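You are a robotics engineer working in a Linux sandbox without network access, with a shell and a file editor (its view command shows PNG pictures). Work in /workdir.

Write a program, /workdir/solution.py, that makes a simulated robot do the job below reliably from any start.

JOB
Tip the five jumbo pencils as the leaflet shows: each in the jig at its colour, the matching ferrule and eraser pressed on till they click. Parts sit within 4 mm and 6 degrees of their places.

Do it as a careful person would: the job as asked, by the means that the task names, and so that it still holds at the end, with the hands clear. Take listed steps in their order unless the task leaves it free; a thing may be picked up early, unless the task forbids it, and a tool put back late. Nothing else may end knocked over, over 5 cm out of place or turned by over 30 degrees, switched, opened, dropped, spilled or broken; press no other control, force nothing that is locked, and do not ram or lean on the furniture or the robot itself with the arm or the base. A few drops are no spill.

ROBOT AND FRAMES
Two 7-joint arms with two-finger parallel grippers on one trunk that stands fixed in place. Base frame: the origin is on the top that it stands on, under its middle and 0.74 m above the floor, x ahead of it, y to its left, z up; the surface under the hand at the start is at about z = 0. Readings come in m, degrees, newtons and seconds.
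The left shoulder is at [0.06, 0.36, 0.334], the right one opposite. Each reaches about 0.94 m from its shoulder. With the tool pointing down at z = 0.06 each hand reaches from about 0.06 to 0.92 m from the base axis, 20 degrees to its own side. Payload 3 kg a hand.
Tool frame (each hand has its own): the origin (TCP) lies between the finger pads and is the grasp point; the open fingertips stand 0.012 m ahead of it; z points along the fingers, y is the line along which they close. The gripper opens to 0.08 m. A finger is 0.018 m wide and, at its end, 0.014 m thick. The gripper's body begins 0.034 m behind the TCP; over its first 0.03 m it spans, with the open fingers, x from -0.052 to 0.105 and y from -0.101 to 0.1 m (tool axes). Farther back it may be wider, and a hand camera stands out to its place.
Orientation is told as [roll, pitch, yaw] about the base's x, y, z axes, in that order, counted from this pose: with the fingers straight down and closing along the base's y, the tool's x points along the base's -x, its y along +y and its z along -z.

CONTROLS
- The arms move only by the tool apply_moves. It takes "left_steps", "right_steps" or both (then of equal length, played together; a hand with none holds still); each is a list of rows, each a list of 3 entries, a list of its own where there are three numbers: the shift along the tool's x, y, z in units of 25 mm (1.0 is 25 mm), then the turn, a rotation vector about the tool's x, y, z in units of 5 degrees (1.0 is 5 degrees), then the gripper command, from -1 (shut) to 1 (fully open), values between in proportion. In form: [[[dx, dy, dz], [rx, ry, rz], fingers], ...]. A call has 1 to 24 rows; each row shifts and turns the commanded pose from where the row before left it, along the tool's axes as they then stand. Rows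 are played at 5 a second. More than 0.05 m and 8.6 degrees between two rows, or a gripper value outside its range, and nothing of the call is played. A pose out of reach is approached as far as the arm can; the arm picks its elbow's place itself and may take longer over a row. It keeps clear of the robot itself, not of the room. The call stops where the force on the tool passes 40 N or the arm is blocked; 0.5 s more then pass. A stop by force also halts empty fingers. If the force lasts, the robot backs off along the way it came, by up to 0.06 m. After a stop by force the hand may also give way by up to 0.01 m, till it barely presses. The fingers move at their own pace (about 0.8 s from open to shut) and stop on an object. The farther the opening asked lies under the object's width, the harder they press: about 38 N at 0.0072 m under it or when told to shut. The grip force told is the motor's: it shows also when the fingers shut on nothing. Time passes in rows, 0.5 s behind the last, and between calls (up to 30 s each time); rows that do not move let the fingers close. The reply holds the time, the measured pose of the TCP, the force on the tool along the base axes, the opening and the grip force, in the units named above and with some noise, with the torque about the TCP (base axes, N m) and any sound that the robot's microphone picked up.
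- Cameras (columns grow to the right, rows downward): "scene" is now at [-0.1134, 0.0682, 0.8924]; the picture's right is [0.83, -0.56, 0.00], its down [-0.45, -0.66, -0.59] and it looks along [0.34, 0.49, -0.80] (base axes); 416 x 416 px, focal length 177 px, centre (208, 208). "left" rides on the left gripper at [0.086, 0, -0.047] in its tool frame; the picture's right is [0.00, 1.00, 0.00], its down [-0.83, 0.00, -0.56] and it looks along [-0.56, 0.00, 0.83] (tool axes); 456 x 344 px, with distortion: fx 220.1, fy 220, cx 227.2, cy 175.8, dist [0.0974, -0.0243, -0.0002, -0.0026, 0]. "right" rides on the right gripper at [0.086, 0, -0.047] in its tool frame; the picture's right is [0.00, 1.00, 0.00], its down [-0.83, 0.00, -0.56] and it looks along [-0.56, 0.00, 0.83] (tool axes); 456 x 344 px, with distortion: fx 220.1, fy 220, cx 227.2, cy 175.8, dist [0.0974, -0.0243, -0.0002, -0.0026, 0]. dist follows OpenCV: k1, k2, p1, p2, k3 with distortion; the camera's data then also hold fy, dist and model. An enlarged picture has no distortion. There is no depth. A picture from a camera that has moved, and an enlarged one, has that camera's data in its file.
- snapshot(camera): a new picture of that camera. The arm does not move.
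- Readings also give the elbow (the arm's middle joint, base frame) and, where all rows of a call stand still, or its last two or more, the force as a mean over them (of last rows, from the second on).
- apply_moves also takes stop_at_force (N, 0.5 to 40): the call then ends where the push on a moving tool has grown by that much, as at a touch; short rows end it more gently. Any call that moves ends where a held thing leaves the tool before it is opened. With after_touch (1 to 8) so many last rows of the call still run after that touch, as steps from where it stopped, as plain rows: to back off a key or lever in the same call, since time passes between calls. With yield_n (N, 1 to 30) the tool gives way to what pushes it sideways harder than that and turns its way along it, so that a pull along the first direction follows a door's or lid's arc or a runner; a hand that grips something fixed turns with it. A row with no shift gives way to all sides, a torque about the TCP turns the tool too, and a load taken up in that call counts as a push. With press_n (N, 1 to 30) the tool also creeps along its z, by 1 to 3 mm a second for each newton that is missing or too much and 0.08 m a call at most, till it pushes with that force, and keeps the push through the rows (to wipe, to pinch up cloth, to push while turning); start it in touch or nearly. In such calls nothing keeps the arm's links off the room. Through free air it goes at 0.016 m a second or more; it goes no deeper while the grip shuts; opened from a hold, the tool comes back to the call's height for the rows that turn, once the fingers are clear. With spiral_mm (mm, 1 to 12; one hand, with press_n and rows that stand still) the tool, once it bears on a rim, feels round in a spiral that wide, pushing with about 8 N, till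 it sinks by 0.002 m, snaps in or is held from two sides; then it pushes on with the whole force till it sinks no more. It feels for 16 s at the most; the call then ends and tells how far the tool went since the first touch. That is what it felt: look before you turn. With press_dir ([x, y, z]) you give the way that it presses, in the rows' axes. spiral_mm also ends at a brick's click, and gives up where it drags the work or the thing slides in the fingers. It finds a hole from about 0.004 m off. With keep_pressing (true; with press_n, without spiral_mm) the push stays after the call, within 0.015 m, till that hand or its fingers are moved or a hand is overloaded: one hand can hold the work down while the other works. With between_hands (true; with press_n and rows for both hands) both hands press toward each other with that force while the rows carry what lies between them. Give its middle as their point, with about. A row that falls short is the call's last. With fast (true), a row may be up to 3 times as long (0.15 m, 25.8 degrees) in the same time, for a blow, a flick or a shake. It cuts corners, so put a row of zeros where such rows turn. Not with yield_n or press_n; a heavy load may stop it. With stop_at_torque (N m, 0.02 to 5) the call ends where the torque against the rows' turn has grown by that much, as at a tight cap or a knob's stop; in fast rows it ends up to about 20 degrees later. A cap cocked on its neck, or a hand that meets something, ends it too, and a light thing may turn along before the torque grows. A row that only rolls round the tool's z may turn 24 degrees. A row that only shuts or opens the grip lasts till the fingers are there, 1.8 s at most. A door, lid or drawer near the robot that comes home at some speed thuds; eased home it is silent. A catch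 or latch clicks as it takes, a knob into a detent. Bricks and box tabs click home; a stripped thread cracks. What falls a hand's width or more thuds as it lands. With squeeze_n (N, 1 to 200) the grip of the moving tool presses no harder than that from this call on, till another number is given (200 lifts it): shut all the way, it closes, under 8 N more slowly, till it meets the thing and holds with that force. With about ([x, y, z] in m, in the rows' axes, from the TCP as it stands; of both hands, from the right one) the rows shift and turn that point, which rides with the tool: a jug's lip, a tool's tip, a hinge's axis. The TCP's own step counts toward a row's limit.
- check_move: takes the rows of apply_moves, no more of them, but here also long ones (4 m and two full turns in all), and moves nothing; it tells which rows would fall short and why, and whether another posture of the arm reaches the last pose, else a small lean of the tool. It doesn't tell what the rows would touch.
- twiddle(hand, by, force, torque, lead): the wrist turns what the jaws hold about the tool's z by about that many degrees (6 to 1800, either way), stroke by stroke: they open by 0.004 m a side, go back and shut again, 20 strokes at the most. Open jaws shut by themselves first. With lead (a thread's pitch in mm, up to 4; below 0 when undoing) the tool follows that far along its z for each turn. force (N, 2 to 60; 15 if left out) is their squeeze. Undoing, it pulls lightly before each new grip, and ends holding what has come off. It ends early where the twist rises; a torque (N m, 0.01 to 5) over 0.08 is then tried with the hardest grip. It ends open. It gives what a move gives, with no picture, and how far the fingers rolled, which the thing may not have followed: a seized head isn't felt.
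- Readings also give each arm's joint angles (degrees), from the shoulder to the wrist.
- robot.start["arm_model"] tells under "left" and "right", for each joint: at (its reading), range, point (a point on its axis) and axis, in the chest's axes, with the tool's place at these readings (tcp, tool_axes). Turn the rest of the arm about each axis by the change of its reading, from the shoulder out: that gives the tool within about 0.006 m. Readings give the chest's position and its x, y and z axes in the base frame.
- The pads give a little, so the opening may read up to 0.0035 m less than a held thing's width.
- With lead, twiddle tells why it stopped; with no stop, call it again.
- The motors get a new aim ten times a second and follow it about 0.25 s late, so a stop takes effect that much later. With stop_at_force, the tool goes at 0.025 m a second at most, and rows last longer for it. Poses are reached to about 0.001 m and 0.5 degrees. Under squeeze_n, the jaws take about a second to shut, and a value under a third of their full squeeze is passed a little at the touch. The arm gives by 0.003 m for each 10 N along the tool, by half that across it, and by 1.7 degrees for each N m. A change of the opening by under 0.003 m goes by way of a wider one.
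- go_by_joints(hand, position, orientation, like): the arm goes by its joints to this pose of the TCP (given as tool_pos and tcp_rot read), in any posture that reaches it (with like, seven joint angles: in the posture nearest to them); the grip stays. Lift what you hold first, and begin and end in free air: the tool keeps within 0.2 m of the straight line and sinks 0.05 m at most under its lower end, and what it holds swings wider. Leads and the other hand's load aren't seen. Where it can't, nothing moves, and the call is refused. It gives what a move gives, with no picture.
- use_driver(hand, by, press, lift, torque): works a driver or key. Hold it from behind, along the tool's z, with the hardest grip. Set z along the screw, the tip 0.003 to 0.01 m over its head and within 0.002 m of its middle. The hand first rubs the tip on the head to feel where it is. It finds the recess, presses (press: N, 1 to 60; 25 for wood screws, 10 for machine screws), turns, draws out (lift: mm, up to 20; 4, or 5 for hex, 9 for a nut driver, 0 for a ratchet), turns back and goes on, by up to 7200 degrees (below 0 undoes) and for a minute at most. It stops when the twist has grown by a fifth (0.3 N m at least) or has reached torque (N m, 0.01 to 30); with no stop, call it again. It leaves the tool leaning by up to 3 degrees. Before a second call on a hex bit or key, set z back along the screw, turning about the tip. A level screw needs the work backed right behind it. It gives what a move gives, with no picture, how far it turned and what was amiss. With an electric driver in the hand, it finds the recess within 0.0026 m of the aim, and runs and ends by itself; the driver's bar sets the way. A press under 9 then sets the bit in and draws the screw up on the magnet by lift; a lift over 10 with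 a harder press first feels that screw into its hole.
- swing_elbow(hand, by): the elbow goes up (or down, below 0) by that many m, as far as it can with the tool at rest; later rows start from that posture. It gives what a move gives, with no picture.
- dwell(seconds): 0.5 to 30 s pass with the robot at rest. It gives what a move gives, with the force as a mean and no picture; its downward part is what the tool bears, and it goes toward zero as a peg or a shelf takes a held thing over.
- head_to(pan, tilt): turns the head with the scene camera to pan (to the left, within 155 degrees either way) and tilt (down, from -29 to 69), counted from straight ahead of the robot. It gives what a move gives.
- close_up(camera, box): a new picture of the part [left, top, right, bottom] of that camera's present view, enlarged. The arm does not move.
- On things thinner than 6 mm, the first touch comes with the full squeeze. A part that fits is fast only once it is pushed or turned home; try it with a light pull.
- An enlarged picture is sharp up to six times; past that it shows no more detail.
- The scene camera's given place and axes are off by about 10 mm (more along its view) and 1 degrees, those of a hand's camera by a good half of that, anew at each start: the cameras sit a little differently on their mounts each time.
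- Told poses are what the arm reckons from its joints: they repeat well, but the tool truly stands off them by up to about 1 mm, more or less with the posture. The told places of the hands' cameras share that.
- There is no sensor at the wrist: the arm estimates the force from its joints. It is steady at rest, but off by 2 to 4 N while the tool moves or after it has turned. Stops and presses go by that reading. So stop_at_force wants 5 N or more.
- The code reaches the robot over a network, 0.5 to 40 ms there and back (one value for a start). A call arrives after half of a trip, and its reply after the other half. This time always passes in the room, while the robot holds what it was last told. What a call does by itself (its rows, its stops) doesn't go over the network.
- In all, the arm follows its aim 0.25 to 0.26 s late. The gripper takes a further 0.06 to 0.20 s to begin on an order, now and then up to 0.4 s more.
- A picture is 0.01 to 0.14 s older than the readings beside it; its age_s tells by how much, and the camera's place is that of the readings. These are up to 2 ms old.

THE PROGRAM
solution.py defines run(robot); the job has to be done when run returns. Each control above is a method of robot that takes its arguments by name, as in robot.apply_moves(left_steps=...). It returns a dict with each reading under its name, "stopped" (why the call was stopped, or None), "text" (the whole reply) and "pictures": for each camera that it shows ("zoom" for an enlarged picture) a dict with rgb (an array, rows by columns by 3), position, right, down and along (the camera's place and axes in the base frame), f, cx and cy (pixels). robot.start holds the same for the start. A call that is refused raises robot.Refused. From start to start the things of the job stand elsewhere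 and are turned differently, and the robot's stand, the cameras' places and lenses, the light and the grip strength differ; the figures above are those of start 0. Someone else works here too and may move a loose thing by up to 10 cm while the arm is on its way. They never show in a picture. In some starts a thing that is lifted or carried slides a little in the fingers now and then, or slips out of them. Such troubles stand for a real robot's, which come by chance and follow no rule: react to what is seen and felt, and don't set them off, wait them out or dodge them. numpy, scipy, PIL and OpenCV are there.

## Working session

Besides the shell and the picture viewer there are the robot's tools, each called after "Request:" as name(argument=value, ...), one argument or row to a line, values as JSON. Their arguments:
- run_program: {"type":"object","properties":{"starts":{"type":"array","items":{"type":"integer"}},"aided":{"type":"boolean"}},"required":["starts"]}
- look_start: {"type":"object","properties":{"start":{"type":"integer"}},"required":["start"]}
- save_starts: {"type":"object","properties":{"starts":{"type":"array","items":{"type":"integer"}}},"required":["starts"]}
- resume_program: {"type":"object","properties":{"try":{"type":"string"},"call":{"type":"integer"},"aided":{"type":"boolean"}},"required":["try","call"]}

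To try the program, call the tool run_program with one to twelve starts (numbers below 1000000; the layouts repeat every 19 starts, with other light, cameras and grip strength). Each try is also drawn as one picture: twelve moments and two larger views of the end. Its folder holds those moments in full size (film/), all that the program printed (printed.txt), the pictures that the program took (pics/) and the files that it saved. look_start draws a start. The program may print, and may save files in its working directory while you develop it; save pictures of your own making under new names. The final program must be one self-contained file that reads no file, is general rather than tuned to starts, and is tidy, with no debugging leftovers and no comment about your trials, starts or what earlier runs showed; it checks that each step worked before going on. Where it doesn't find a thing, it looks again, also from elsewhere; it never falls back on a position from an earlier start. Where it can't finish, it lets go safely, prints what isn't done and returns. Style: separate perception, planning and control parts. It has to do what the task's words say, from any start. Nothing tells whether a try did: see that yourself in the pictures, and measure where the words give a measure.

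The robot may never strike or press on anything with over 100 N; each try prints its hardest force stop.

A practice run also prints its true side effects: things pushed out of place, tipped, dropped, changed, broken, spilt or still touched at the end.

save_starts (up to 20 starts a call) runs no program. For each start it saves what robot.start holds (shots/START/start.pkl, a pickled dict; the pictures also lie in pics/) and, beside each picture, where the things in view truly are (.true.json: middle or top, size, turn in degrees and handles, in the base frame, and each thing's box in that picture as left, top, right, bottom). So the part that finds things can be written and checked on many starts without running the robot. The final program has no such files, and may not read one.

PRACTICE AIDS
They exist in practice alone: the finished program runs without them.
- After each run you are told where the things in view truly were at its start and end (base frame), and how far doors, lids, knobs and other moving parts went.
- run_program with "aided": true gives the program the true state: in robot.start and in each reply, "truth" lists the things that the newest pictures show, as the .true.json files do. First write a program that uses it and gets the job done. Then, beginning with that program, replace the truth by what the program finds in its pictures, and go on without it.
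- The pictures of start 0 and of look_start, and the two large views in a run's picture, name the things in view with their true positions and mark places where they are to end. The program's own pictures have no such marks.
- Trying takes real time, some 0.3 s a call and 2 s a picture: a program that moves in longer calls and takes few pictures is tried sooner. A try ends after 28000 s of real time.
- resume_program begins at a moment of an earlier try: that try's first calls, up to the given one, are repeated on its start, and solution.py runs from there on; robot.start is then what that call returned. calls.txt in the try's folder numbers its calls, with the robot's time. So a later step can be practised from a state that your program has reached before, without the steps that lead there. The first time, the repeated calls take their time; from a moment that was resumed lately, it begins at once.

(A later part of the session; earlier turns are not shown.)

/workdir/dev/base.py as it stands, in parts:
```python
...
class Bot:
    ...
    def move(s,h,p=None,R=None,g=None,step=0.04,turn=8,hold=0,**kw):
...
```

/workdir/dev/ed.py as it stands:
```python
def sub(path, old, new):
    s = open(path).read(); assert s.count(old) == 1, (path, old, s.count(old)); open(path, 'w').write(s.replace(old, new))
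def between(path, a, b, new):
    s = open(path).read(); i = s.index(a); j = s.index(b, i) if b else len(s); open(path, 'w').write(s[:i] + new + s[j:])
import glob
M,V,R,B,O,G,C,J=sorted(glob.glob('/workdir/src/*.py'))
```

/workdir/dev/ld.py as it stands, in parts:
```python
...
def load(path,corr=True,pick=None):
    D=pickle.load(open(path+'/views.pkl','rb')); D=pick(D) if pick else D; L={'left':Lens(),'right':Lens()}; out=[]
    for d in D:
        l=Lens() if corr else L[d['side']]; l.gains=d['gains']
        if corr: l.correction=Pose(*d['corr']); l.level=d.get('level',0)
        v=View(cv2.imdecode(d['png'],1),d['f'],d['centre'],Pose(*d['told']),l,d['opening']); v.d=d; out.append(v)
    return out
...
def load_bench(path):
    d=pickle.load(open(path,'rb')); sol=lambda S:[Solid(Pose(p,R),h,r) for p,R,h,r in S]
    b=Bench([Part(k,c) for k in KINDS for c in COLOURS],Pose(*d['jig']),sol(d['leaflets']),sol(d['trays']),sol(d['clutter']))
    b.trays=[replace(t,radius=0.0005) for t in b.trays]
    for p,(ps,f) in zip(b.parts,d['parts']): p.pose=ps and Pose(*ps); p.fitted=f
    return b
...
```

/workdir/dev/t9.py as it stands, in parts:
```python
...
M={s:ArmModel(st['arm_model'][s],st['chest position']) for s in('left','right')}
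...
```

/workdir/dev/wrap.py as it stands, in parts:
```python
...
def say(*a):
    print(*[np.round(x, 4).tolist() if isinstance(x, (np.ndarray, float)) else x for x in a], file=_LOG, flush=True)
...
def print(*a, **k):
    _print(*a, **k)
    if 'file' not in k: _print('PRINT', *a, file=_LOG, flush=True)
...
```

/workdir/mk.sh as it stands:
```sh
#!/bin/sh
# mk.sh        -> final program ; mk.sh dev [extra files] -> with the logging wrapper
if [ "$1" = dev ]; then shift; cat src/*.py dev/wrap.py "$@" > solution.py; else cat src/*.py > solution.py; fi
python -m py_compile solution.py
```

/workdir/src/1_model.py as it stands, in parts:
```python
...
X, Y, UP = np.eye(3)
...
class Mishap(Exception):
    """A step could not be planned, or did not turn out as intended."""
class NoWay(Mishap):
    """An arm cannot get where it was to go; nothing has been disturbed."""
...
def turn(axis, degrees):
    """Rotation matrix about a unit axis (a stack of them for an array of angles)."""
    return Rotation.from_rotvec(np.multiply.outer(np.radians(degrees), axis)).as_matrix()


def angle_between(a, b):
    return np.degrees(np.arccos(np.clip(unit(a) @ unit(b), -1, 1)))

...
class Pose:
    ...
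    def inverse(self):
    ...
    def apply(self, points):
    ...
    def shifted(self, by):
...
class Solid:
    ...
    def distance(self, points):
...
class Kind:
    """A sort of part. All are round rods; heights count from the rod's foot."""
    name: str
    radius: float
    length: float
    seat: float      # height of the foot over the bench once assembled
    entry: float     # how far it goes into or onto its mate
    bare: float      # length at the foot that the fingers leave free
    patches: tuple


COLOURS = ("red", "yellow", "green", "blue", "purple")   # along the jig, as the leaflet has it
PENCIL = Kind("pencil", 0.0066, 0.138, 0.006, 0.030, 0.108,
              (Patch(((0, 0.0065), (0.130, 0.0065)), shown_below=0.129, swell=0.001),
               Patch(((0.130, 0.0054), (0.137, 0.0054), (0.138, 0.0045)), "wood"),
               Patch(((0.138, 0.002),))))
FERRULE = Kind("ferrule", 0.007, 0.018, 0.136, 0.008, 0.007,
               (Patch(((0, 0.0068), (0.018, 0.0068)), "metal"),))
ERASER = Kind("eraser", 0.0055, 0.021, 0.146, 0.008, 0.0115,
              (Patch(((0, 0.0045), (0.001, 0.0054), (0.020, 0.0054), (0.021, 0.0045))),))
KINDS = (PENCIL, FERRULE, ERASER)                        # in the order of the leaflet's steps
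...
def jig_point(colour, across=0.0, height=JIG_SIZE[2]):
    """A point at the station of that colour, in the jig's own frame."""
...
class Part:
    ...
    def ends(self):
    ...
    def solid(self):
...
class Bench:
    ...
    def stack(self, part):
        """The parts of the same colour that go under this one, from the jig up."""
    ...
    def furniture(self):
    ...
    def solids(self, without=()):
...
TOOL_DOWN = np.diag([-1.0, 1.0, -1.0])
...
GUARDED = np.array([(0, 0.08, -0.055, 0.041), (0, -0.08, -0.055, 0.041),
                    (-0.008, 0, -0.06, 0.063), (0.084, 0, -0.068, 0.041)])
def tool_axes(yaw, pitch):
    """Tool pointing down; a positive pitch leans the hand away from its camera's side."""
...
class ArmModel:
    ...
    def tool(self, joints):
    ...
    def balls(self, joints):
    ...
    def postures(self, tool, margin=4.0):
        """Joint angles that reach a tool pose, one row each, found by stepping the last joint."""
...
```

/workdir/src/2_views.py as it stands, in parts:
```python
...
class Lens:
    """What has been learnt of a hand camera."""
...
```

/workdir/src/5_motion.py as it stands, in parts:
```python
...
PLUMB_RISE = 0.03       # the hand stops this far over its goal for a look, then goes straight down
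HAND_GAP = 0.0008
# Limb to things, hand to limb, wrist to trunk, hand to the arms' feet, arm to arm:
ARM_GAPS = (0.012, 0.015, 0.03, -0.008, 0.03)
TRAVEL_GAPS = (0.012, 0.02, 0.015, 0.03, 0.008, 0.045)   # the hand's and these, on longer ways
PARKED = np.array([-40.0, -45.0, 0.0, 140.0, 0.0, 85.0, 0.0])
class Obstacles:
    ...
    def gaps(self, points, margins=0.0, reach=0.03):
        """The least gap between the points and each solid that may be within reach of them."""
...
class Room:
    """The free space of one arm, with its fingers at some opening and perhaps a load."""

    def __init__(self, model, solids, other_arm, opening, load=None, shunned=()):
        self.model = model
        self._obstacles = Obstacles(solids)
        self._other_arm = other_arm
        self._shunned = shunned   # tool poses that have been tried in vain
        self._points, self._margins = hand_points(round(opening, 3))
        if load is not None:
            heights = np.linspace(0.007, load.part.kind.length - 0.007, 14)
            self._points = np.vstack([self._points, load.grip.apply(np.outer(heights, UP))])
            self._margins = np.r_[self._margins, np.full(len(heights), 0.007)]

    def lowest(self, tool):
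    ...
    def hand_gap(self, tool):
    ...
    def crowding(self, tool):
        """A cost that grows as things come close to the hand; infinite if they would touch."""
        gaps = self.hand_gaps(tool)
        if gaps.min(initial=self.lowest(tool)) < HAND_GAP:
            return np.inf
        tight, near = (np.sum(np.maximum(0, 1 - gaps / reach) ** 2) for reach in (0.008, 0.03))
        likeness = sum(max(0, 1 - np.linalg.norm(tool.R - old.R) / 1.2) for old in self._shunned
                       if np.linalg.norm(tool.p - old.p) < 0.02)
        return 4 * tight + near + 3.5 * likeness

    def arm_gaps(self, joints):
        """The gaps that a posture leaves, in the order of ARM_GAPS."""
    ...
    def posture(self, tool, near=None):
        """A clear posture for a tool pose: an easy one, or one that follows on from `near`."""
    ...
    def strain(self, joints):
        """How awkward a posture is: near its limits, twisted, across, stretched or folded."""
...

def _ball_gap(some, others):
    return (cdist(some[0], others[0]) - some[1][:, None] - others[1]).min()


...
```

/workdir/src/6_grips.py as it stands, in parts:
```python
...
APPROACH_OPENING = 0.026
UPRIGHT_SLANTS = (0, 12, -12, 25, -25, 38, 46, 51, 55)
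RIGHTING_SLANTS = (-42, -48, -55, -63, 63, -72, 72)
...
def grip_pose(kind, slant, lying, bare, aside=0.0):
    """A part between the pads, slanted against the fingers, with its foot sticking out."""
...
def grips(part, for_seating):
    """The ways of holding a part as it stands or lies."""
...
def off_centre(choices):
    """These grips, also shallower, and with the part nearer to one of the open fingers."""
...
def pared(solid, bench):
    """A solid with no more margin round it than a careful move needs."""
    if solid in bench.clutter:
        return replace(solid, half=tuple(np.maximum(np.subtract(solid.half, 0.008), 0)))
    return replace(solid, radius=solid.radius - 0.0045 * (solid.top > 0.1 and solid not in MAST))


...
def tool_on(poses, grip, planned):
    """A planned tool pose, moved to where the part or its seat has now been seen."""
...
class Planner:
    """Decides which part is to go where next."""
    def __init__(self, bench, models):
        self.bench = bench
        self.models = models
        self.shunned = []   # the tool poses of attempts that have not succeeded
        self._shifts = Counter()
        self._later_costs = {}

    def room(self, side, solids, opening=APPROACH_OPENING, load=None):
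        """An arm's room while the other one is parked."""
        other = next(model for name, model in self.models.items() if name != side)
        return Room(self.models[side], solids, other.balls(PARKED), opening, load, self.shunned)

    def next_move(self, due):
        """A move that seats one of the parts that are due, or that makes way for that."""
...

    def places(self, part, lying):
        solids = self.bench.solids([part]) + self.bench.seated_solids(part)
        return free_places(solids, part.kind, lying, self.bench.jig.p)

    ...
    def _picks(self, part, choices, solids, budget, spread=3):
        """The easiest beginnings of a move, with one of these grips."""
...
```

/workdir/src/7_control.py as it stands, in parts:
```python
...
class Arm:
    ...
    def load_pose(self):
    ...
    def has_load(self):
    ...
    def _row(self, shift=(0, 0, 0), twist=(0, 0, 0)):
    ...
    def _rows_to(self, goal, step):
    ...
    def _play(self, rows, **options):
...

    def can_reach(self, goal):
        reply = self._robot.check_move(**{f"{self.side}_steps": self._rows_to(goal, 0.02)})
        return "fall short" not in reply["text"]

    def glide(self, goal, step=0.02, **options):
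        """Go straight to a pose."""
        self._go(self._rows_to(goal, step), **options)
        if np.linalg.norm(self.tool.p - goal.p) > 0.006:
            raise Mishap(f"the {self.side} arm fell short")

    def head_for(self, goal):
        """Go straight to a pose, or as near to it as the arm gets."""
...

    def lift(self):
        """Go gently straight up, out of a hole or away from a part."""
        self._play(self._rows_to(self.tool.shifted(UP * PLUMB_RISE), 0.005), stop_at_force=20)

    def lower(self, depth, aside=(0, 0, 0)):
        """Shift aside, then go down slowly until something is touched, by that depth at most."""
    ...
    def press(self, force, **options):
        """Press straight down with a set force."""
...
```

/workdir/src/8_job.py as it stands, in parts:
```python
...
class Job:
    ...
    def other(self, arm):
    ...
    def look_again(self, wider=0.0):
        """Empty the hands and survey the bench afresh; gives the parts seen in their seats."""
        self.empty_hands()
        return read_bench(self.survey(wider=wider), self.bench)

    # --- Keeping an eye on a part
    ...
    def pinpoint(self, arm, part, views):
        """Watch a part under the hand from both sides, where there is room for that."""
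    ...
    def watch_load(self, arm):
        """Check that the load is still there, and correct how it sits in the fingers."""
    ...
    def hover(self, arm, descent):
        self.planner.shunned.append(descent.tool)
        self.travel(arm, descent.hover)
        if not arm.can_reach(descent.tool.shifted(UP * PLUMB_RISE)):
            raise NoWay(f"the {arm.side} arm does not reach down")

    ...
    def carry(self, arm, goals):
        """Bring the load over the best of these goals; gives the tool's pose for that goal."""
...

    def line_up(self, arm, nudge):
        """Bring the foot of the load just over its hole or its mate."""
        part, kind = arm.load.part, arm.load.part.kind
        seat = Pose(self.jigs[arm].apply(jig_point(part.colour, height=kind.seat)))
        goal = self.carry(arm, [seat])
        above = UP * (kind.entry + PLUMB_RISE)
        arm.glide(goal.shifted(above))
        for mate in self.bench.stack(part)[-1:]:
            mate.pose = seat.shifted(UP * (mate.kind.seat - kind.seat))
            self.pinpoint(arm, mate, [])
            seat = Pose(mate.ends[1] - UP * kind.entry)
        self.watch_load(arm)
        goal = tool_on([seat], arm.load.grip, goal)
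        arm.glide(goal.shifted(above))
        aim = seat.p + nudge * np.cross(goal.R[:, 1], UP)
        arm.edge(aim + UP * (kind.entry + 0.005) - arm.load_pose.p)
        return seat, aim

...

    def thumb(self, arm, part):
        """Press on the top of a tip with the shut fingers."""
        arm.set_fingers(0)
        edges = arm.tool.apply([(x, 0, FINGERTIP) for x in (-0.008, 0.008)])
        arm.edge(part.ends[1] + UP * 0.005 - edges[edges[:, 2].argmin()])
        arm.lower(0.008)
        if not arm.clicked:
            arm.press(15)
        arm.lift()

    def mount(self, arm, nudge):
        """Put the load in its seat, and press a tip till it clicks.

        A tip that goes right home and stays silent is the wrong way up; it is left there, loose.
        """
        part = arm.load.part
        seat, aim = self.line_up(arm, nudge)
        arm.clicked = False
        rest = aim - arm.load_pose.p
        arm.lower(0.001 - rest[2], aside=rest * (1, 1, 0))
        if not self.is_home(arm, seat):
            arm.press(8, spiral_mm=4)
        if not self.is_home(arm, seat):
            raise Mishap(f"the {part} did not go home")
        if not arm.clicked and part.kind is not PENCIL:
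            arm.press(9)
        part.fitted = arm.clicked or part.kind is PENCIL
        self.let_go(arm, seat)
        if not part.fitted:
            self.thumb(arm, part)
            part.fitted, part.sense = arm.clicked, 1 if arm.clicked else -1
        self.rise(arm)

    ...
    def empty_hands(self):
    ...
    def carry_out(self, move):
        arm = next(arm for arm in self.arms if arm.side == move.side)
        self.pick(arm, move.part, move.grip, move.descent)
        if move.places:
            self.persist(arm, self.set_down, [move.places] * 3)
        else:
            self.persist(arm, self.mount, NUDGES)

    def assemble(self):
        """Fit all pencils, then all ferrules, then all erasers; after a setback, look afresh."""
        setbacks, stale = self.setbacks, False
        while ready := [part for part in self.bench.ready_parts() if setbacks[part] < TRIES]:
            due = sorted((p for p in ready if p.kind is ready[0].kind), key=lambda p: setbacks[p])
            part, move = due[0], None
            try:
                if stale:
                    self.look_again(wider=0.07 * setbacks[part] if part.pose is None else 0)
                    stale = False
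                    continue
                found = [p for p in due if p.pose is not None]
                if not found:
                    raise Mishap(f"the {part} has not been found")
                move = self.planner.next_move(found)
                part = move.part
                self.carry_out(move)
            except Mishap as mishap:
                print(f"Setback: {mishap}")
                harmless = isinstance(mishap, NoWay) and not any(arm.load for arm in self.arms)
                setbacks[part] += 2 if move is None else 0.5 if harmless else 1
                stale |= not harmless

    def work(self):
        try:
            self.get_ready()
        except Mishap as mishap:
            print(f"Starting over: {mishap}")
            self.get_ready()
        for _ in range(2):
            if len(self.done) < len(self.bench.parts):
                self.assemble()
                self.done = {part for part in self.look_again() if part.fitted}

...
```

```bash
cd /workdir && cat > /tmp/a.py <<'E'
exec(open('dev/t9.py').read().split("if __name__")[0])
b=load_bench('runs/028_start74/bench1.pkl'); P=Planner(b,M); R=P.room('right',b.furniture()[:9]); m=M['right']; print(m.limits.tolist())
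for q in ([-46,14,36,168,-16,53,10],[-53,24,65,170,-27,52,27]):
    q=np.array(q,float); print(m.tool(q).p.round(3),(R.arm_gaps(q)*1000).round()); c,r=m.balls(q); print(np.c_[c,r][14:].round(3).tolist())
for p,yaw,pit in (((0.181,-0.374,0.027),0,51),((0.181,-0.374,0.027),0,55),((0.1648,-0.2833,0.021),20,55),((0.161,-0.284,0.021),60,55),((0.161,-0.284,0.051),80,55)):
    t=Pose(np.array(p),tool_axes(yaw,pit)); print(p,yaw,pit)
    for q in m.postures(t,3)[::3]: print('  ',q.round().astype(int).tolist(),(R.arm_gaps(q)*1000).round()[:4].tolist(),round(R.strain(q),1))
E
python /tmp/a.py; cat dev/e10.py | head -60; ls runs/025_start74
```

```text
[[-164.0, 164.0], [-99.0, 99.0], [-164.0, 164.0], [6.0, 174.0], [-164.0, 164.0], [-33.0, 179.0], [-209.0, 119.0]]
[ 0.184 -0.373  0.047] [ 83.  32.  76.   1. 499.]
[[0.277, -0.432, 0.542, 0.065], [0.28, -0.421, 0.463, 0.06], [0.278, -0.361, 0.39, 0.045], [0.288, -0.459, 0.377, 0.045], [0.279, -0.331, 0.324, 0.042], [0.292, -0.469, 0.305, 0.042], [0.281, -0.317, 0.255, 0.054], [0.295, -0.465, 0.235, 0.054], [0.285, -0.356, 0.25, 0.054], [0.291, -0.425, 0.24, 0.054], [0.288, -0.391, 0.245, 0.055], [0.316, -0.383, 0.212, 0.054], [0.37, -0.377, 0.2, 0.05], [0.336, -0.376, 0.172, 0.048], [0.309, -0.376, 0.15, 0.047], [0.286, -0.375, 0.13, 0.047]]
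[ 0.166 -0.281  0.05 ] [ 95.  27.  39.  -1. 441.]
[[0.291, -0.398, 0.529, 0.065], [0.285, -0.369, 0.455, 0.06], [0.25, -0.304, 0.397, 0.045], [0.309, -0.377, 0.364, 0.045], [0.233, -0.264, 0.339, 0.042], [0.315, -0.367, 0.292, 0.042], [0.224, -0.235, 0.275, 0.054], [0.313, -0.345, 0.225, 0.054], [0.248, -0.264, 0.262, 0.054], [0.289, -0.316, 0.239, 0.054], [0.269, -0.29, 0.25, 0.055], [0.288, -0.262, 0.223, 0.054], [0.331, -0.226, 0.219, 0.05], [0.3, -0.236, 0.188, 0.048], [0.276, -0.244, 0.163, 0.047], [0.256, -0.251, 0.142, 0.047]]
(0.181, -0.374, 0.027) 0 51
   [107, 91, -61, 159, 75, 110, -59] [-37.0, 26.0, 61.0, -3.0] 9.4
   [92, 63, -61, 161, 62, 83, -50] [53.0, 31.0, 55.0, -3.0] 5.5
   [80, 46, -57, 163, 51, 68, -41] [63.0, 31.0, 54.0, -3.0] 3.9
   [68, 34, -51, 165, 39, 58, -32] [63.0, 31.0, 59.0, -3.0] 2.8
   [54, 26, -43, 166, 27, 52, -23] [63.0, 31.0, 69.0, -3.0] 2.0
   [36, 20, -31, 167, 15, 49, -14] [63.0, 31.0, 87.0, -3.0] 1.7
   [12, 17, -13, 167, 3, 48, -5] [63.0, 31.0, 106.0, -3.0] 1.6
   [-15, 17, 9, 167, -9, 48, 4] [63.0, 31.0, 104.0, -3.0] 1.6
   [-40, 20, 29, 166, -21, 50, 13] [63.0, 31.0, 83.0, -3.0] 1.7
   [-60, 26, 43, 165, -33, 54, 22] [63.0, 31.0, 66.0, -3.0] 1.8
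   [-76, 35, 53, 164, -44, 62, 31] [63.0, 31.0, 57.0, -3.0] 1.9
   [-89, 49, 59, 162, -56, 74, 40] [15.0, 31.0, 54.0, -3.0] 1.9
   [-102, 70, 62, 160, -68, 94, 49] [-20.0, 31.0, 57.0, -3.0] 2.0
   [-73, -91, 119, 159, 75, 110, -59] [-37.0, 26.0, 61.0, -3.0] 5.4
   [-88, -63, 119, 161, 62, 83, -50] [53.0, 31.0, 55.0, -3.0] 4.1
   [-100, -46, 123, 163, 51, 68, -41] [63.0, 31.0, 54.0, -3.0] 4.4
   [-112, -34, 129, 165, 39, 58, -32] [63.0, 31.0, 59.0, -3.0] 4.8
   [-126, -26, 137, 166, 27, 52, -23] [63.0, 31.0, 69.0, -3.0] 5.3
   [-144, -20, 149, 167, 15, 49, -14] [63.0, 31.0, 87.0, -3.0] 6.7
   [147, -18, -157, 167, -17, 49, 10] [63.0, 31.0, 89.0, -3.0] 25.3
   [126, -23, -141, 166, -29, 53, 19] [63.0, 31.0, 71.0, -3.0] 16.0
   [109, -31, -130, 165, -41, 59, 28] [63.0, 31.0, 59.0, -3.0] 11.4
   [96, -43, -123, 163, -52, 69, 37] [32.0, 31.0, 54.0, -3.0] 8.4
   [83, -62, -118, 161, -64, 86, 46] [-13.0, 31.0, 55.0, -3.0] 6.4
   [67, -92, -118, 159, -76, 115, 55] [-20.0, 21.0, 62.0, -3.0] 6.3
(0.181, -0.374, 0.027) 0 55
   [103, 89, -61, 157, 71, 109, -59] [-25.0, 27.0, 77.0, 5.0] 8.1
   [90, 65, -60, 159, 60, 86, -50] [56.0, 36.0, 71.0, 5.0] 4.8
   [78, 48, -56, 161, 49, 72, -41] [56.0, 36.0, 71.0, 5.0] 3.3
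   [66, 37, -50, 162, 38, 62, -32] [56.0, 36.0, 76.0, 5.0] 2.2
   [52, 28, -41, 163, 26, 56, -23] [56.0, 36.0, 86.0, 5.0] 1.5
   [34, 23, -29, 164, 15, 53, -14] [56.0, 36.0, 103.0, 5.0] 1.3
   [12, 19, -12, 164, 3, 52, -5] [56.0, 36.0, 117.0, 5.0] 1.2
   [-14, 19, 9, 164, -8, 52, 4] [56.0, 36.0, 117.0, 5.0] 1.1
   [-38, 22, 27, 164, -20, 54, 13] [56.0, 36.0, 99.0, 5.0] 1.2
   [-58, 28, 41, 163, -31, 59, 22] [56.0, 36.0, 84.0, 5.0] 1.4
   [-73, 37, 51, 161, -43, 66, 31] [56.0, 36.0, 74.0, 5.0] 1.5
   [-86, 51, 57, 160, -54, 77, 40] [11.0, 36.0, 71.0, 5.0] 1.6
   [-98, 70, 61, 158, -64, 95, 49] [-20.0, 34.0, 73.0, 5.0] 1.6
   [-77, -89, 119, 157, 71, 109, -59] [-25.0, 27.0, 77.0, 5.0] 4.8
   [-90, -65, 120, 159, 60, 86, -50] [56.0, 36.0, 71.0, 5.0] 3.8
   [-102, -48, 124, 161, 49, 72, -41] [56.0, 36.0, 71.0, 5.0] 4.1
   [-114, -37, 130, 162, 38, 62, -32] [56.0, 36.0, 76.0, 5.0] 4.5
   [-128, -28, 139, 163, 26, 56, -23] [56.0, 36.0, 86.0, 5.0] 5.0
   [-146, -23, 151, 164, 15, 53, -14] [56.0, 36.0, 103.0, 5.0] 6.7
   [142, -22, -153, 164, -20, 54, 13] [56.0, 36.0, 99.0, 5.0] 21.8
   [122, -28, -139, 163, -31, 59, 22] [56.0, 36.0, 84.0, 5.0] 14.5
   [107, -37, -129, 161, -43, 66, 31] [56.0, 36.0, 74.0, 5.0] 10.5
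   [94, -51, -123, 160, -54, 77, 40] [11.0, 36.0, 71.0, 5.0] 7.8
   [82, -70, -119, 158, -64, 95, 49] [-20.0, 34.0, 73.0, 5.0] 5.9
(0.1648, -0.2833, 0.021) 20 55
   [133, 94, -62, 155, 76, 120, -53] [-48.0, 16.0, 86.0, 9.0] 15.9
   [118, 65, -60, 157, 64, 92, -44] [-41.0, 37.0, 80.0, 9.0] 9.9
   [104, 46, -54, 159, 52, 75, -35] [18.0, 41.0, 79.0, 9.0] 6.9
   [89, 34, -45, 160, 41, 64, -26] [50.0, 41.0, 85.0, 9.0] 4.3
   [71, 26, -32, 162, 30, 57, -17] [50.0, 41.0, 96.0, 9.0] 2.1
   [48, 22, -15, 163, 19, 53, -8] [50.0, 41.0, 112.0, 9.0] 1.0
   [24, 21, 4, 163, 7, 51, 1] [50.0, 41.0, 123.0, 9.0] 1.0
   [2, 23, 21, 163, -5, 51, 10] [50.0, 41.0, 122.0, 9.0] 1.0
   [-17, 27, 34, 163, -16, 53, 19] [50.0, 41.0, 106.0, 9.0] 1.2
   [-32, 33, 43, 162, -28, 56, 28] [50.0, 41.0, 91.0, 9.0] 1.3
   [-44, 42, 50, 161, -39, 62, 37] [50.0, 41.0, 82.0, 9.0] 1.3
   [-56, 54, 55, 159, -50, 72, 46] [50.0, 41.0, 78.0, 9.0] 1.4
   [-68, 71, 59, 157, -62, 88, 55] [22.0, 39.0, 80.0, 9.0] 1.5
   [-47, -94, 118, 155, 76, 120, -53] [-48.0, 16.0, 86.0, 9.0] 5.5
   [-62, -65, 120, 157, 64, 92, -44] [-41.0, 37.0, 80.0, 9.0] 3.7
   [-76, -46, 126, 159, 52, 75, -35] [18.0, 41.0, 79.0, 9.0] 4.0
   [-91, -34, 135, 160, 41, 64, -26] [50.0, 41.0, 85.0, 9.0] 4.5
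   [-109, -26, 148, 162, 30, 57, -17] [50.0, 41.0, 96.0, 9.0] 5.7
   [158, -29, -142, 162, -20, 54, 22] [50.0, 41.0, 100.0, 9.0] 27.1
   [144, -36, -134, 161, -32, 58, 31] [50.0, 41.0, 88.0, 9.0] 20.3
   [132, -45, -128, 160, -43, 65, 40] [50.0, 41.0, 80.0, 9.0] 16.2
   [120, -59, -123, 158, -54, 77, 49] [50.0, 41.0, 78.0, 9.0] 13.0
   [108, -79, -121, 156, -65, 95, 58] [12.0, 36.0, 81.0, 9.0] 10.2
(0.161, -0.284, 0.021) 60 55
   [160, 94, -58, 156, 72, 109, -65] [3.0, 28.0, 80.0, 6.0] 26.6
   [145, 69, -58, 158, 61, 84, -56] [-24.0, 36.0, 74.0, 6.0] 17.6
   [133, 53, -54, 160, 49, 69, -47] [-36.0, 36.0, 73.0, 6.0] 13.9
   [122, 41, -50, 162, 38, 60, -38] [13.0, 36.0, 77.0, 6.0] 10.9
   [110, 33, -44, 163, 27, 54, -29] [39.0, 36.0, 86.0, 6.0] 8.1
   [96, 27, -35, 164, 15, 51, -20] [48.0, 36.0, 101.0, 6.0] 5.4
   [78, 23, -23, 164, 3, 50, -11] [48.0, 36.0, 115.0, 6.0] 3.0
   [56, 21, -7, 164, -9, 50, -2] [48.0, 36.0, 117.0, 6.0] 1.3
   [32, 21, 13, 163, -21, 52, 7] [48.0, 36.0, 105.0, 6.0] 1.1
   [8, 25, 31, 162, -32, 57, 16] [48.0, 36.0, 89.0, 6.0] 1.2
   [-11, 33, 44, 161, -44, 64, 25] [48.0, 36.0, 79.0, 6.0] 1.3
   [-27, 46, 54, 159, -55, 76, 34] [48.0, 36.0, 74.0, 6.0] 1.5
   [-42, 66, 60, 157, -66, 95, 43] [48.0, 36.0, 75.0, 6.0] 1.6
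   [-20, -94, 122, 156, 72, 109, -65] [3.0, 28.0, 80.0, 6.0] 5.9
   [-35, -69, 122, 158, 61, 84, -56] [-24.0, 36.0, 74.0, 6.0] 3.9
   [-47, -53, 126, 160, 49, 69, -47] [-36.0, 36.0, 73.0, 6.0] 4.1
   [-58, -41, 130, 162, 38, 60, -38] [13.0, 36.0, 77.0, 6.0] 4.4
   [-70, -33, 136, 163, 27, 54, -29] [39.0, 36.0, 86.0, 6.0] 4.8
   [-84, -27, 145, 164, 15, 51, -20] [48.0, 36.0, 101.0, 6.0] 5.5
   [-102, -23, 157, 164, 3, 50, -11] [48.0, 36.0, 115.0, 6.0] 7.7
   [148, -52, -123, 159, -59, 81, 37] [48.0, 36.0, 73.0, 6.0] 21.3
   [133, -75, -118, 157, -70, 103, 46] [48.0, 28.0, 77.0, 6.0] 16.2
(0.161, -0.284, 0.051) 80 55
   [161, 64, -62, 164, 54, 77, -59] [11.0, 32.0, 44.0, 8.0] 25.9
   [152, 50, -61, 166, 43, 66, -50] [7.0, 32.0, 45.0, 8.0] 21.6
   [144, 39, -60, 167, 32, 59, -41] [4.0, 32.0, 49.0, 8.0] 18.4
   [136, 31, -58, 168, 20, 54, -32] [34.0, 32.0, 58.0, 8.0] 15.8
   [125, 23, -53, 169, 8, 52, -23] [75.0, 32.0, 71.0, 8.0] 12.8
   [110, 17, -43, 169, -4, 52, -14] [80.0, 32.0, 85.0, 8.0] 8.9
   [81, 13, -20, 168, -16, 53, -5] [80.0, 32.0, 100.0, 8.0] 4.0
   [38, 13, 17, 168, -27, 57, 4] [80.0, 32.0, 77.0, 8.0] 1.8
   [4, 19, 46, 166, -39, 63, 13] [80.0, 32.0, 53.0, 8.0] 2.1
   [-15, 31, 59, 165, -50, 72, 22] [80.0, 32.0, 45.0, 8.0] 2.2
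   [-29, 48, 66, 163, -60, 87, 31] [80.0, 32.0, 45.0, 8.0] 2.3
   [-40, 74, 68, 161, -71, 111, 40] [80.0, 26.0, 50.0, 8.0] 2.2
   [-9, -83, 119, 162, 64, 95, -68] [-13.0, 32.0, 48.0, 8.0] 4.7
   [-19, -64, 118, 164, 54, 77, -59] [11.0, 32.0, 44.0, 8.0] 4.3
   [-28, -50, 119, 166, 43, 66, -50] [7.0, 32.0, 45.0, 8.0] 4.5
   [-36, -39, 120, 167, 32, 59, -41] [4.0, 32.0, 49.0, 8.0] 4.7
   [-44, -31, 122, 168, 20, 54, -32] [34.0, 32.0, 58.0, 8.0] 4.9
   [-55, -23, 127, 169, 8, 52, -23] [75.0, 32.0, 71.0, 8.0] 5.2
   [-70, -17, 137, 169, -4, 52, -14] [80.0, 32.0, 85.0, 8.0] 5.7
   [-99, -13, 160, 168, -16, 53, -5] [80.0, 32.0, 100.0, 8.0] 9.1
   [155, -42, -116, 164, -57, 82, 28] [80.0, 32.0, 44.0, 8.0] 25.0
   [144, -64, -112, 162, -67, 102, 37] [80.0, 32.0, 48.0, 8.0] 19.6

def _real_run(robot):
    job = Job(robot); unknown = [Solid.slab(Pose(X), (3, 3, 0.28))]
    for arm in job.arms:
        arm.head_for(arm.tool.shifted(UP * (0.40 - arm.tool.p[2])))
        out = arm.tool.p - arm.model.shoulder
        bearing = np.clip(np.degrees(np.arctan2(out[1], out[0])), -30, 30)
        arm.head_for(Pose(arm.model.shoulder + turn(UP, bearing) @ (0.37, 0, 0.07), arm.tool.R))
    L, Rr = job.arms; out = []
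    for a in job.arms: a.set_fingers(0.026)
    job.travel(Rr, PARKED, unknown)
    rng = np.random.default_rng(); t0 = time.time()
    while len(out) < 420:
        arm = job.arms[rng.integers(2)]; room = Room(arm.model, MAST, job.other(arm).model.balls(PARKED), 0.026)
        c = [(0.06, -0.36), (0.06, -0.36), (0.06, 0.36), (0, 0)][rng.integers(4)]
        p = np.r_[c, 0] + turn(UP, rng.uniform(-110, 110)) @ X * rng.uniform(0.07, 0.22) + UP * (0.02 if rng.random() < 0.6 else rng.uniform(0.02, 0.22))
        t = Pose(p, tool_axes(rng.uniform(-180, 180), rng.uniform(-27, 56)))
        W = t.apply(room._points); g = room.hand_gap(t) if c == (0, 0) and p[2] > 0.03 else min(room.hand_gaps(t).min(initial=1), 0.1)
        gb = min(_ball_gap((W, room._margins), tuple(x[:5] for x in a.model.balls(PARKED))) for a in job.arms)
        if not (-0.005 < g < 0.03 and gb > 0.06 or 0.01 < gb < 0.06 and g > 0.03): continue
        Q = arm.model.postures(t, 6)
        if not len(Q) or not any((room.arm_gaps(q) > (0.02, 0.008, 0.05, 0.008)).all() for q in Q[::4]): continue
        tw = Rotation.from_matrix(arm.tool.R.T @ t.R).as_rotvec()
        txt = robot._r.check_move(**{arm.side + '_steps': [arm._row((t.p - arm.tool.p) @ arm.tool.R, np.degrees(tw))]})['text']
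        out.append(('parked', arm.side, c, 0, (t.p, t.R), job.other(arm).joints, txt))
    pickle.dump(out, open('ask.pkl', 'wb'))
ask.pkl
calls.txt
film
film.png
o.txt
pics
printed.txt
solution.py
views.pkl
```

```bash
cd /workdir && cat > /tmp/e.py <<'E'
exec(open('dev/ed.py').read())
sub(M,'''    bare: float      # length at the foot that the fingers leave free
''','''    bare: float      # length at the foot that the fingers leave free
    slide: float     # how far it may slide out of the fingers unnoticed
''')
sub(M,'0.030, 0.108,\n','0.030, 0.108, 0.0235,\n')
sub(M,'0.136, 0.008, 0.007,\n','0.136, 0.008, 0.007, 0.0045,\n')
sub(M,'0.146, 0.008, 0.0115,\n','0.146, 0.008, 0.0115, 0.0045,\n')
sub(C,'''    def lift(self):''','''    def probe(self, shift):
        """Shift slowly without turning; tells whether something was touched on the way."""
        rows = self._rows_to(self.tool.shifted(shift), 0.003) + [self._row()]
        return bool(self._play(rows, stop_at_force=9)["stopped"])

    def lift(self):''')
between(J,'    def line_up(self, arm, nudge):','    def thumb(','''    def line_up(self, arm):
        """Bring the load plumb over its hole or its mate; gives the pose that it is to end in."""
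        part, kind = arm.load.part, arm.load.part.kind
        seat = Pose(self.jigs[arm].apply(jig_point(part.colour, height=kind.seat)))
        goal = self.carry(arm, [seat])
        above = UP * (kind.entry + PLUMB_RISE)
        arm.glide(goal.shifted(above))
        for mate in self.bench.stack(part)[-1:]:
            mate.pose = seat.shifted(UP * (mate.kind.seat - kind.seat))
            self.pinpoint(arm, mate, [])
            seat = Pose(mate.ends[1] - UP * kind.entry)
        self.watch_load(arm)
        arm.glide(tool_on([seat], arm.load.grip, goal).shifted(above))
        return seat

    def insert(self, arm, aim):
        """Lower the foot of the load to that point; if it lands on a rim, feel round from there."""
        part, kind = arm.load.part, arm.load.part.kind
        if not arm.probe(aim + UP * (kind.entry + 0.005) - arm.load_pose.p):
            rest = aim - arm.load_pose.p
            arm.lower(0.001 - rest[2], aside=rest * (1, 1, 0))
        landed = arm.load_pose.p[2] - aim[2]
        home = -0.006 < landed < kind.slide
        if abs(landed - kind.entry) < 0.0035 and not arm.clicked and arm.has_load():
            arm.press(8, spiral_mm=4)
            home = arm.load_pose.p[2] - aim[2] < landed - 0.6 * kind.entry
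        if not arm.has_load():
            raise Mishap(f"the {part} slipped out")
        if not home and not arm.clicked:
            if kind is PENCIL and landed > 0:   # it stands on the jig, so it has slid this far
                arm.load.grip @= Pose(UP * (kind.entry - landed))
            raise Mishap(f"the {part} did not go home")

''')
between(J,'''        seat, aim = self.line_up(arm, nudge)
''','''        if not arm.clicked and part.kind is not PENCIL:''','''        seat = self.line_up(arm)
        arm.clicked = False
        self.insert(arm, seat.p + nudge * np.cross(arm.tool.R[:, 1], UP))
''')
E
python /tmp/e.py && cat > dev/miss.py <<'E'


# ---- practice only: aim badly on purpose, to exercise the search for the seat
_insert = Job.insert; _MS = {'r': np.random.default_rng(), 'seen': set()}
def _lu(self, arm, aim):
    if arm.load.part not in _MS['seen'] and _MS['r'].random() < (0.7 if arm.load.part.kind is PENCIL else 0.2):
        e = turn(UP, _MS['r'].uniform(0, 360)) @ X * _MS['r'].uniform(0.0018, 0.0035); aim = aim + e
        say('MISS', arm.load.part, np.round(e * 1000, 1), 'pitch', round(angle_between(arm.tool.R[:, 2], -UP)))
    _MS['seen'].add(arm.load.part)
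    return _insert(self, arm, aim)
Job.insert = _lu
E
cat > dev/e11.py <<'E'

def _real_run(robot):
    readings = dict(robot.start); readings.setdefault('pictures', {})
    st = pickle.load(open('/workdir/dev/st74.pkl', 'rb')) if False else None
    class A(Arm):
        def __init__(s, robot, side, readings):
            s.side = side; s.lens = Lens(); s.load = None; s.clicked = False; s._robot = robot; s._readings = readings; s._fingers = 2 * 0.026 / 0.08 - 1; s._offsets = []
    arm = A(robot, 'right', readings)
    for kind, p, tries in ((ERASER, (0.179, -0.374), ((0, 53), (0, 55), (-10, 55), (10, 55), (-50, 55), (0, 58))), (FERRULE, (0.161, -0.286), ((20, 55), (40, 55), (60, 55), (70, 55), (40, 51)))):
        for yaw, sl in tries:
            t = Pose(np.r_[p, 0.0], turn(UP, yaw)) @ grip_pose(kind, sl, False, kind.bare).inverse()
            up = t.shifted(np.array([0.06, 0, 0.11]))
            try:
                arm.head_for(up); arm.head_for(up); arm.head_for(t.shifted(UP * 0.035))
                txt = robot._r.check_move(right_steps=arm._rows_to(t, 0.01))['text']
                hit = arm.probe(t.p - arm.tool.p)
                print(kind.name, yaw, sl, 'hit', hit, ((arm.tool.p - t.p) * 1000).round(1), readings['right_force'], txt[:130])
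                if (yaw, sl) == (0, 55): robot._r.snapshot(camera='right'); robot._r.close_up(camera='scene', box=[200, 120, 340, 260])
                arm.lift(); arm.head_for(up)
            except Mishap as m: print(m)
E
./mk.sh dev dev/e11.py; sed -n 265,270p runs/028_start74/calls.txt | cut -c1-100
```

```text
265 240.1 s go_by_joints
266 241.7 s go_by_joints
267 242.4 s apply_moves
268 242.4 s check_move
269 242.5 s close_up
270 245.1 s apply_moves
```

Request:
resume_program(
  try="028_start74",
  call=267,
  aided=true,
)

```text
start 74: the program ran to its end; ended at 368 s after 79 calls; force stops 0; side effects: none; picture: runs/029_start74/film.png
truly, at the start (base frame, m): jumbo pencil middle [0.383, 0.213, 0.077], turned -96.0 degrees; jumbo pencil middle [0.258, 0.226, 0.077], turned -71.0 degrees; jumbo pencil middle [0.425, 0.208, 0.077], turned -46.0 degrees; jumbo pencil middle [0.299, 0.221, 0.077], turned -21.0 degrees; jumbo pencil middle [0.341, 0.217, 0.077], turned 4.0 degrees; leaflet middle [0.587, 0.077, 0.133], turned -92.0 degrees; jumbo pencil block middle [0.341, 0.217, 0.016], turned -96.0 degrees; rusty cutter middle [0.39, -0.42, 0.021], turned -90.0 degrees; tip board middle [0.305, -0.255, 0.006], turned -90.0 degrees; rusty cutter middle [0.39, -0.48, 0.021], turned -90.0 degrees; leaflet middle [0.609, -0.62, 0.133], turned -90.0 degrees
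truly, at the end (base frame, m): jumbo pencil middle [0.383, 0.213, 0.077], turned -96.0 degrees; jumbo pencil middle [0.258, 0.226, 0.077], turned -71.0 degrees; jumbo pencil middle [0.425, 0.208, 0.077], turned -46.0 degrees; jumbo pencil middle [0.299, 0.221, 0.077], turned -21.0 degrees; jumbo pencil middle [0.341, 0.217, 0.077], turned 4.0 degrees; ferrule middle [0.264, -0.352, 0.009], turned 138.0 degrees; eraser plug middle [0.179, -0.374, 0.011], turned -150.0 degrees; ferrule middle [0.202, -0.173, 0.009], turned 66.0 degrees; eraser plug middle [0.185, -0.136, 0.011], turned 38.0 degrees; ferrule middle [0.161, -0.286, 0.009], turned -33.0 degrees; eraser plug middle [0.216, -0.119, 0.011], turned -148.0 degrees; ferrule middle [0.348, -0.233, 0.017], turned -90.0 degrees; eraser plug middle [0.479, -0.161, 0.011], turned -176.0 degrees; tip board middle [0.306, -0.255, 0.006], turned -90.0 degrees; new cutter middle [0.27, -0.42, 0.033], turned -90.0 degrees; cutter board middle [0.27, -0.45, 0.012], turned -90.0 degrees
eraser 0 53 hit False [ 1.2 -0.1  0.2] [-0.1, -0.3, 0.4] every row is in reach
eraser 0 55 hit False [ 0.5 -0.1 -0.2] [0.2, -0.4, 1.0] every row is in reach
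eraser -10 55 hit True [-0.2 -0.7  1.6] [0.7, -0.7, -0.1] every row is in reach
eraser 10 55 hit False [ 0.1 -1.3 -0.2] [-0.5, -0.6, 0.4] every row is in reach
eraser -50 55 hit False [ 7.6  0.3 43.6] [0.1, 0.1, -0.3] right hand would fall short: row 1, 2, 3, 4, 5 (row 1: the arm would meet the robot's body; short by 0.009 m and 0.0 degrees; no c
eraser 0 58 hit True [-0.1 -0.3  2.9] [-0.4, -0.4, 0.7] every row is in reach
ferrule 20 55 hit True [-0.2 -0.1  6. ] [-0.4, -0.4, -0.4] every row is in reach
ferrule 40 55 hit True [0.8 0.3 5.8] [-0.9, 0.1, 1.2] every row is in reach
ferrule 60 55 hit False [-0.1 -0.3 18.4] [-0.7, -0.6, 0.1] every row is in reach
ferrule 70 55 hit False [ 5.1 -0.2 41.3] [-0.3, 0.6, -0.3] right hand would fall short: row 1, 2, 3, 4, 5 (row 1: the arm would meet the robot's body; short by 0.007 m and 0.0 degrees; anot
ferrule 40 51 hit False [ 0.3 -1.3  0. ] [-0.8, 0.3, 1.7] every row is in reach
```

```bash
cd /workdir && ./mk.sh && cat > /tmp/a.py <<'E'
exec(open('dev/t9.py').read().split("if __name__")[0])
import re
b=load_bench('runs/028_start74/bench1.pkl'); P=Planner(b,M); m=M['right']
names=['mast']*3+['wall']*4+['jig']*2+['leaf']*len(b.leaflets)+['tray']*len(b.trays)+['clutter']*len(b.clutter)+[str(q) for q in b.parts if q not in (b.part(ERASER,'yellow'),b.part(FERRULE,'blue'))]
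S=b.solids([b.part(ERASER,'yellow'),b.part(FERRULE,'blue')]); R=P.room('right',S)
for l in open('runs/029_start74/o.txt'):
    if "'stop_at_force': 9" in l:
        p,r,q=[np.array(eval(x),float) for x in re.findall(r'\[[^]]*\]',l)[:3]]
        t=Pose(p,Rotation.from_euler('xyz',r,degrees=True).as_matrix()@TOOL_DOWN); W=t.apply(R._points); D=np.array([s.distance(W) for s in S]+[W[:,2]]); k,i=np.unravel_index(D.argmin(),D.shape)
        print(p,r,q.astype(int).tolist(),(R.arm_gaps(q)*1000).round()[:3].tolist(),((m.feet[0].distance(t.apply(GUARDED[:,:3]))-GUARDED[:,3])*1000).round().tolist(),(names+['floor'])[k],round(D.min()*1000,1),R._points[i].round(3))
E
python /tmp/a.py
```

```text
[ 0.1834 -0.3741  0.0279] [-0.1 53.2 -0.1] [-42, 22, 31, 165, -22, 53, 14] [7.0, 34.0, 88.0] [53.0, 65.0, 30.0, 4.0] clutter -3.4 [-0.029 -0.033 -0.08 ]
[ 0.1828 -0.3741  0.0271] [ 0.  55.1 -0.1] [-43, 24, 31, 163, -22, 55, 15] [1.0, 40.0, 99.0] [54.0, 65.0, 31.0, 7.0] clutter -6.9 [-0.029 -0.1   -0.08 ]
[ 0.182  -0.3753  0.0289] [ 0.7 55.2 -9.5] [-47, 22, 30, 164, -16, 54, 14] [3.0, 38.0, 103.0] [62.0, 56.0, 30.0, 6.0] clutter -19.5 [-0.052 -0.016 -0.088]
[ 0.1823 -0.3747  0.0271] [-0.3 54.8  9.5] [-41, 24, 33, 163, -29, 56, 16] [11.0, 40.0, 90.0] [42.0, 72.0, 29.0, 5.0] clutter -10.1 [-0.019 -0.1   -0.056]
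[ 0.1887 -0.3762  0.0709] [  0.2  54.7 -49.9] [-61, 7, 30, 169, 16, 58, 6] [12.0, 43.0, 98.0] [95.0, 12.0, 24.0, 23.0] clutter 0.2 [-0.052  0.016 -0.048]
[ 0.1823 -0.3743  0.0296] [-0.8 57.6 -0.9] [-44, 25, 31, 162, -23, 58, 16] [-2.0, 36.0, 103.0] [55.0, 66.0, 31.0, 11.0] clutter -7.8 [-0.029 -0.033 -0.08 ]
[ 0.1639 -0.285   0.0288] [ 0.2 55.1 20.2] [-24, 27, 40, 163, -19, 55, 21] [45.0, 40.0, 97.0] [76.0, 50.0, 31.0, 8.0] tray 1.6 [-0.052 -0.016 -0.048]
[ 0.1643 -0.2836  0.0286] [-0.4 54.8 39.7] [-18, 29, 42, 162, -30, 59, 23] [44.0, 42.0, 89.0] [61.0, 69.0, 33.0, 9.0] tray 1.7 [-0.052  0.016 -0.048]
[ 0.1625 -0.2835  0.0412] [-0.2 55.  60. ] [-103, -17, 156, 165, -2, 54, -8] [53.0, 40.0, 117.0] [39.0, 82.0, 29.0, 8.0] tray 14.1 [-0.052 -0.005 -0.048]
[ 0.1672 -0.2831  0.0641] [ 0.6 55.2 70.7] [-86, -12, 143, 167, -7, 57, -9] [74.0, 44.0, 102.0] [28.0, 91.0, 29.0, 20.0] tray 36.7 [-0.052 -0.016 -0.048]
[ 0.1637 -0.2853  0.0236] [-0.2 50.7 39.7] [-95, -23, 144, 165, 23, 50, -18] [49.0, 39.0, 84.0] [57.0, 66.0, 29.0, -1.0] tray 1.7 [-0.052  0.016 -0.048]
```

```bash
cd /workdir && cat > /tmp/e.py <<'E'
exec(open('dev/ed.py').read())
sub(O,'ARM_GAPS = (0.012, 0.015, 0.03, -0.008, 0.03)','ARM_GAPS = (0.012, 0.015, 0.03, -0.003, 0.03)')
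sub(G,'38, 46, 51, 55)','38, 46, 51, 54)')
sub(G,'np.subtract(solid.half, 0.008)','np.subtract(solid.half, 0.01)')
sub(O,'def __init__(self, model, solids, other_arm, opening, load=None, shunned=()):','def __init__(self, model, solids, other_arm, opening, load=None, shunned=(), barred=()):')
sub(O,'''        self._shunned = shunned   # tool poses that have been tried in vain
''','''        self._shunned = shunned   # tool poses that have been tried in vain
        self._barred = barred     # tool poses that this arm has failed to reach
''')
sub(O,'''        if gaps.min(initial=self.lowest(tool)) < HAND_GAP:
            return np.inf
        tight, near = (np.sum(np.maximum(0, 1 - gaps / reach) ** 2) for reach in (0.008, 0.03))
        likeness = sum(max(0, 1 - np.linalg.norm(tool.R - old.R) / 1.2) for old in self._shunned
                       if np.linalg.norm(tool.p - old.p) < 0.02)
        return 4 * tight + near + 3.5 * likeness
''','''        if gaps.min(initial=self.lowest(tool)) < HAND_GAP \\
                or any(_likeness(tool, old) > 0.95 for old in self._barred):
            return np.inf
        tight, near = (np.sum(np.maximum(0, 1 - gaps / reach) ** 2) for reach in (0.008, 0.03))
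        return 4 * tight + near + 3.5 * sum(_likeness(tool, old) for old in self._shunned)
''')
sub(O,'''def _ball_gap(''','''def _likeness(tool, other):
    """One for the same tool pose, falling to nought as it is turned further from it."""
    same_place = np.linalg.norm(tool.p - other.p) < 0.02
    return same_place * max(0, 1 - np.linalg.norm(tool.R - other.R) / 1.2)


def _ball_gap(''')
sub(G,'''        self._shifts = Counter()
''','''        self._barred = {side: [] for side in models}
        self._shifts = Counter()
''')
sub(G,'''        return Room(self.models[side], solids, other.balls(PARKED), opening, load, self.shunned)
''','''        return Room(self.models[side], solids, other.balls(PARKED), opening, load,
                    self.shunned, self._barred[side])
''')
sub(G,'''    def places(self, part, lying):''','''    def rule_out(self, move):
        """Take note that the arm did not get to the beginning of this move."""
        self._barred[move.side].append(move.descent.tool)
        self._shifts[move.part] -= 0.75 * bool(move.places)

    def places(self, part, lying):''')
between(C,'    def can_reach(','    def glide(','''    def can_descend(self, goal):
        """Whether the arm can go straight to a point over this pose, and then down to it."""
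        rows = self._rows_to(goal.shifted(UP * PLUMB_RISE), 0.02)
        rows.append(self._row(-UP * PLUMB_RISE @ goal.R))
        return "fall short" not in self._robot.check_move(**{f"{self.side}_steps": rows})["text"]

''')
sub(C,'raise Mishap(f"the {self.side} arm fell short")','raise NoWay(f"the {self.side} arm fell short")')
sub(J,'arm.can_reach(descent.tool.shifted(UP * PLUMB_RISE))','arm.can_descend(descent.tool)')
between(J,'''                harmless = isinstance''','''    def work(''','''                if isinstance(mishap, NoWay) and move and not any(arm.load for arm in self.arms):
                    self.planner.rule_out(move)
                    setbacks[part] += 0.25
                else:
                    setbacks[part] += 1 if move else 2
                    stale = True

''')
sub(J,'''        arm = next(arm for arm in self.arms if arm.side == move.side)
''','''        self.empty_hands()
        arm = next(arm for arm in self.arms if arm.side == move.side)
''')
E
python /tmp/e.py && ./mk.sh && cat > /tmp/a.py <<'E'
exec(open('dev/t9.py').read().split("if __name__")[0])
b=load_bench('runs/028_start74/bench1.pkl'); P=Planner(b,M)
def yp(t):
    e=Rotation.from_matrix(t.R@TOOL_DOWN).as_euler('xyz',degrees=True); return '%d/%d'%(round(e[2]),round(e[1]))
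for p,tight in ((b.part(ERASER,'yellow'),1),(b.part(FERRULE,'blue'),0),(b.part(FERRULE,'blue'),1)):
  for i in range(7):
    S=b.solids([p]); ch=grips(p,False)
    if tight: S=[pared(s,b) for s in S]; ch=off_centre(ch)
    m=P._picks(p,ch,S,np.inf)
    if not m: break
    m=m[0]; R=P.room(m.side,S); t=m.descent.tool
    print(p,tight,m.side,yp(t),round(m.cost,1),t.p.round(4),(R.arm_gaps(R.posture(t))*1000).round(),round(R.hand_gap(t)*1000,1),R.model.tool(m.descent.hover).p.round(3)); P.shunned.append(t); P.rule_out(m)
E
python /tmp/a.py
```

```text
yellow eraser 1 right 0/51 13.4 [ 0.1842 -0.3771  0.0294] [ 23.  34. 114.   0. 474.] 0.9 [ 0.184 -0.377  0.22 ]
blue ferrule 0 right 90/54 6.6 [ 0.1611 -0.2798  0.0222] [ 40.  32.  65.   2. 318.] 4.4 [ 0.211 -0.24   0.213]
blue ferrule 0 right 80/54 9.7 [ 0.1621 -0.2798  0.0222] [ 36.  34.  84.   6. 317.] 3.3 [ 0.213 -0.24   0.213]
blue ferrule 0 right 80/51 14.4 [ 0.1621 -0.2798  0.0216] [ 41.  35.  72.   2. 321.] 3.5 [ 0.213 -0.24   0.212]
blue ferrule 0 right 90/51 19.7 [ 0.1611 -0.2822  0.0236] [ 48.  29.  45.  -2. 327.] 8.9 [ 0.263 -0.204  0.214]
blue ferrule 1 right 10/46 13.6 [ 0.1675 -0.2807  0.0223] [ 28.  30.  40.  -3. 463.] 2.2 [ 0.219 -0.242  0.214]
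blue ferrule 1 right 60/46 19.8 [ 0.1677 -0.281   0.0223] [ 51.  33.  62.  -3. 377.] 2.2 [ 0.22  -0.243  0.214]
blue ferrule 1 right 70/46 25.2 [ 0.1668 -0.2799  0.0223] [ 50.  34.  48.  -2. 356.] 2.2 [ 0.27  -0.202  0.214]
blue ferrule 1 left 90/51 30.1 [ 0.1646 -0.2782  0.0229] [ 13.  68. 322.   2.  34.] 5.4 [ 0.165 -0.278  0.093]
```

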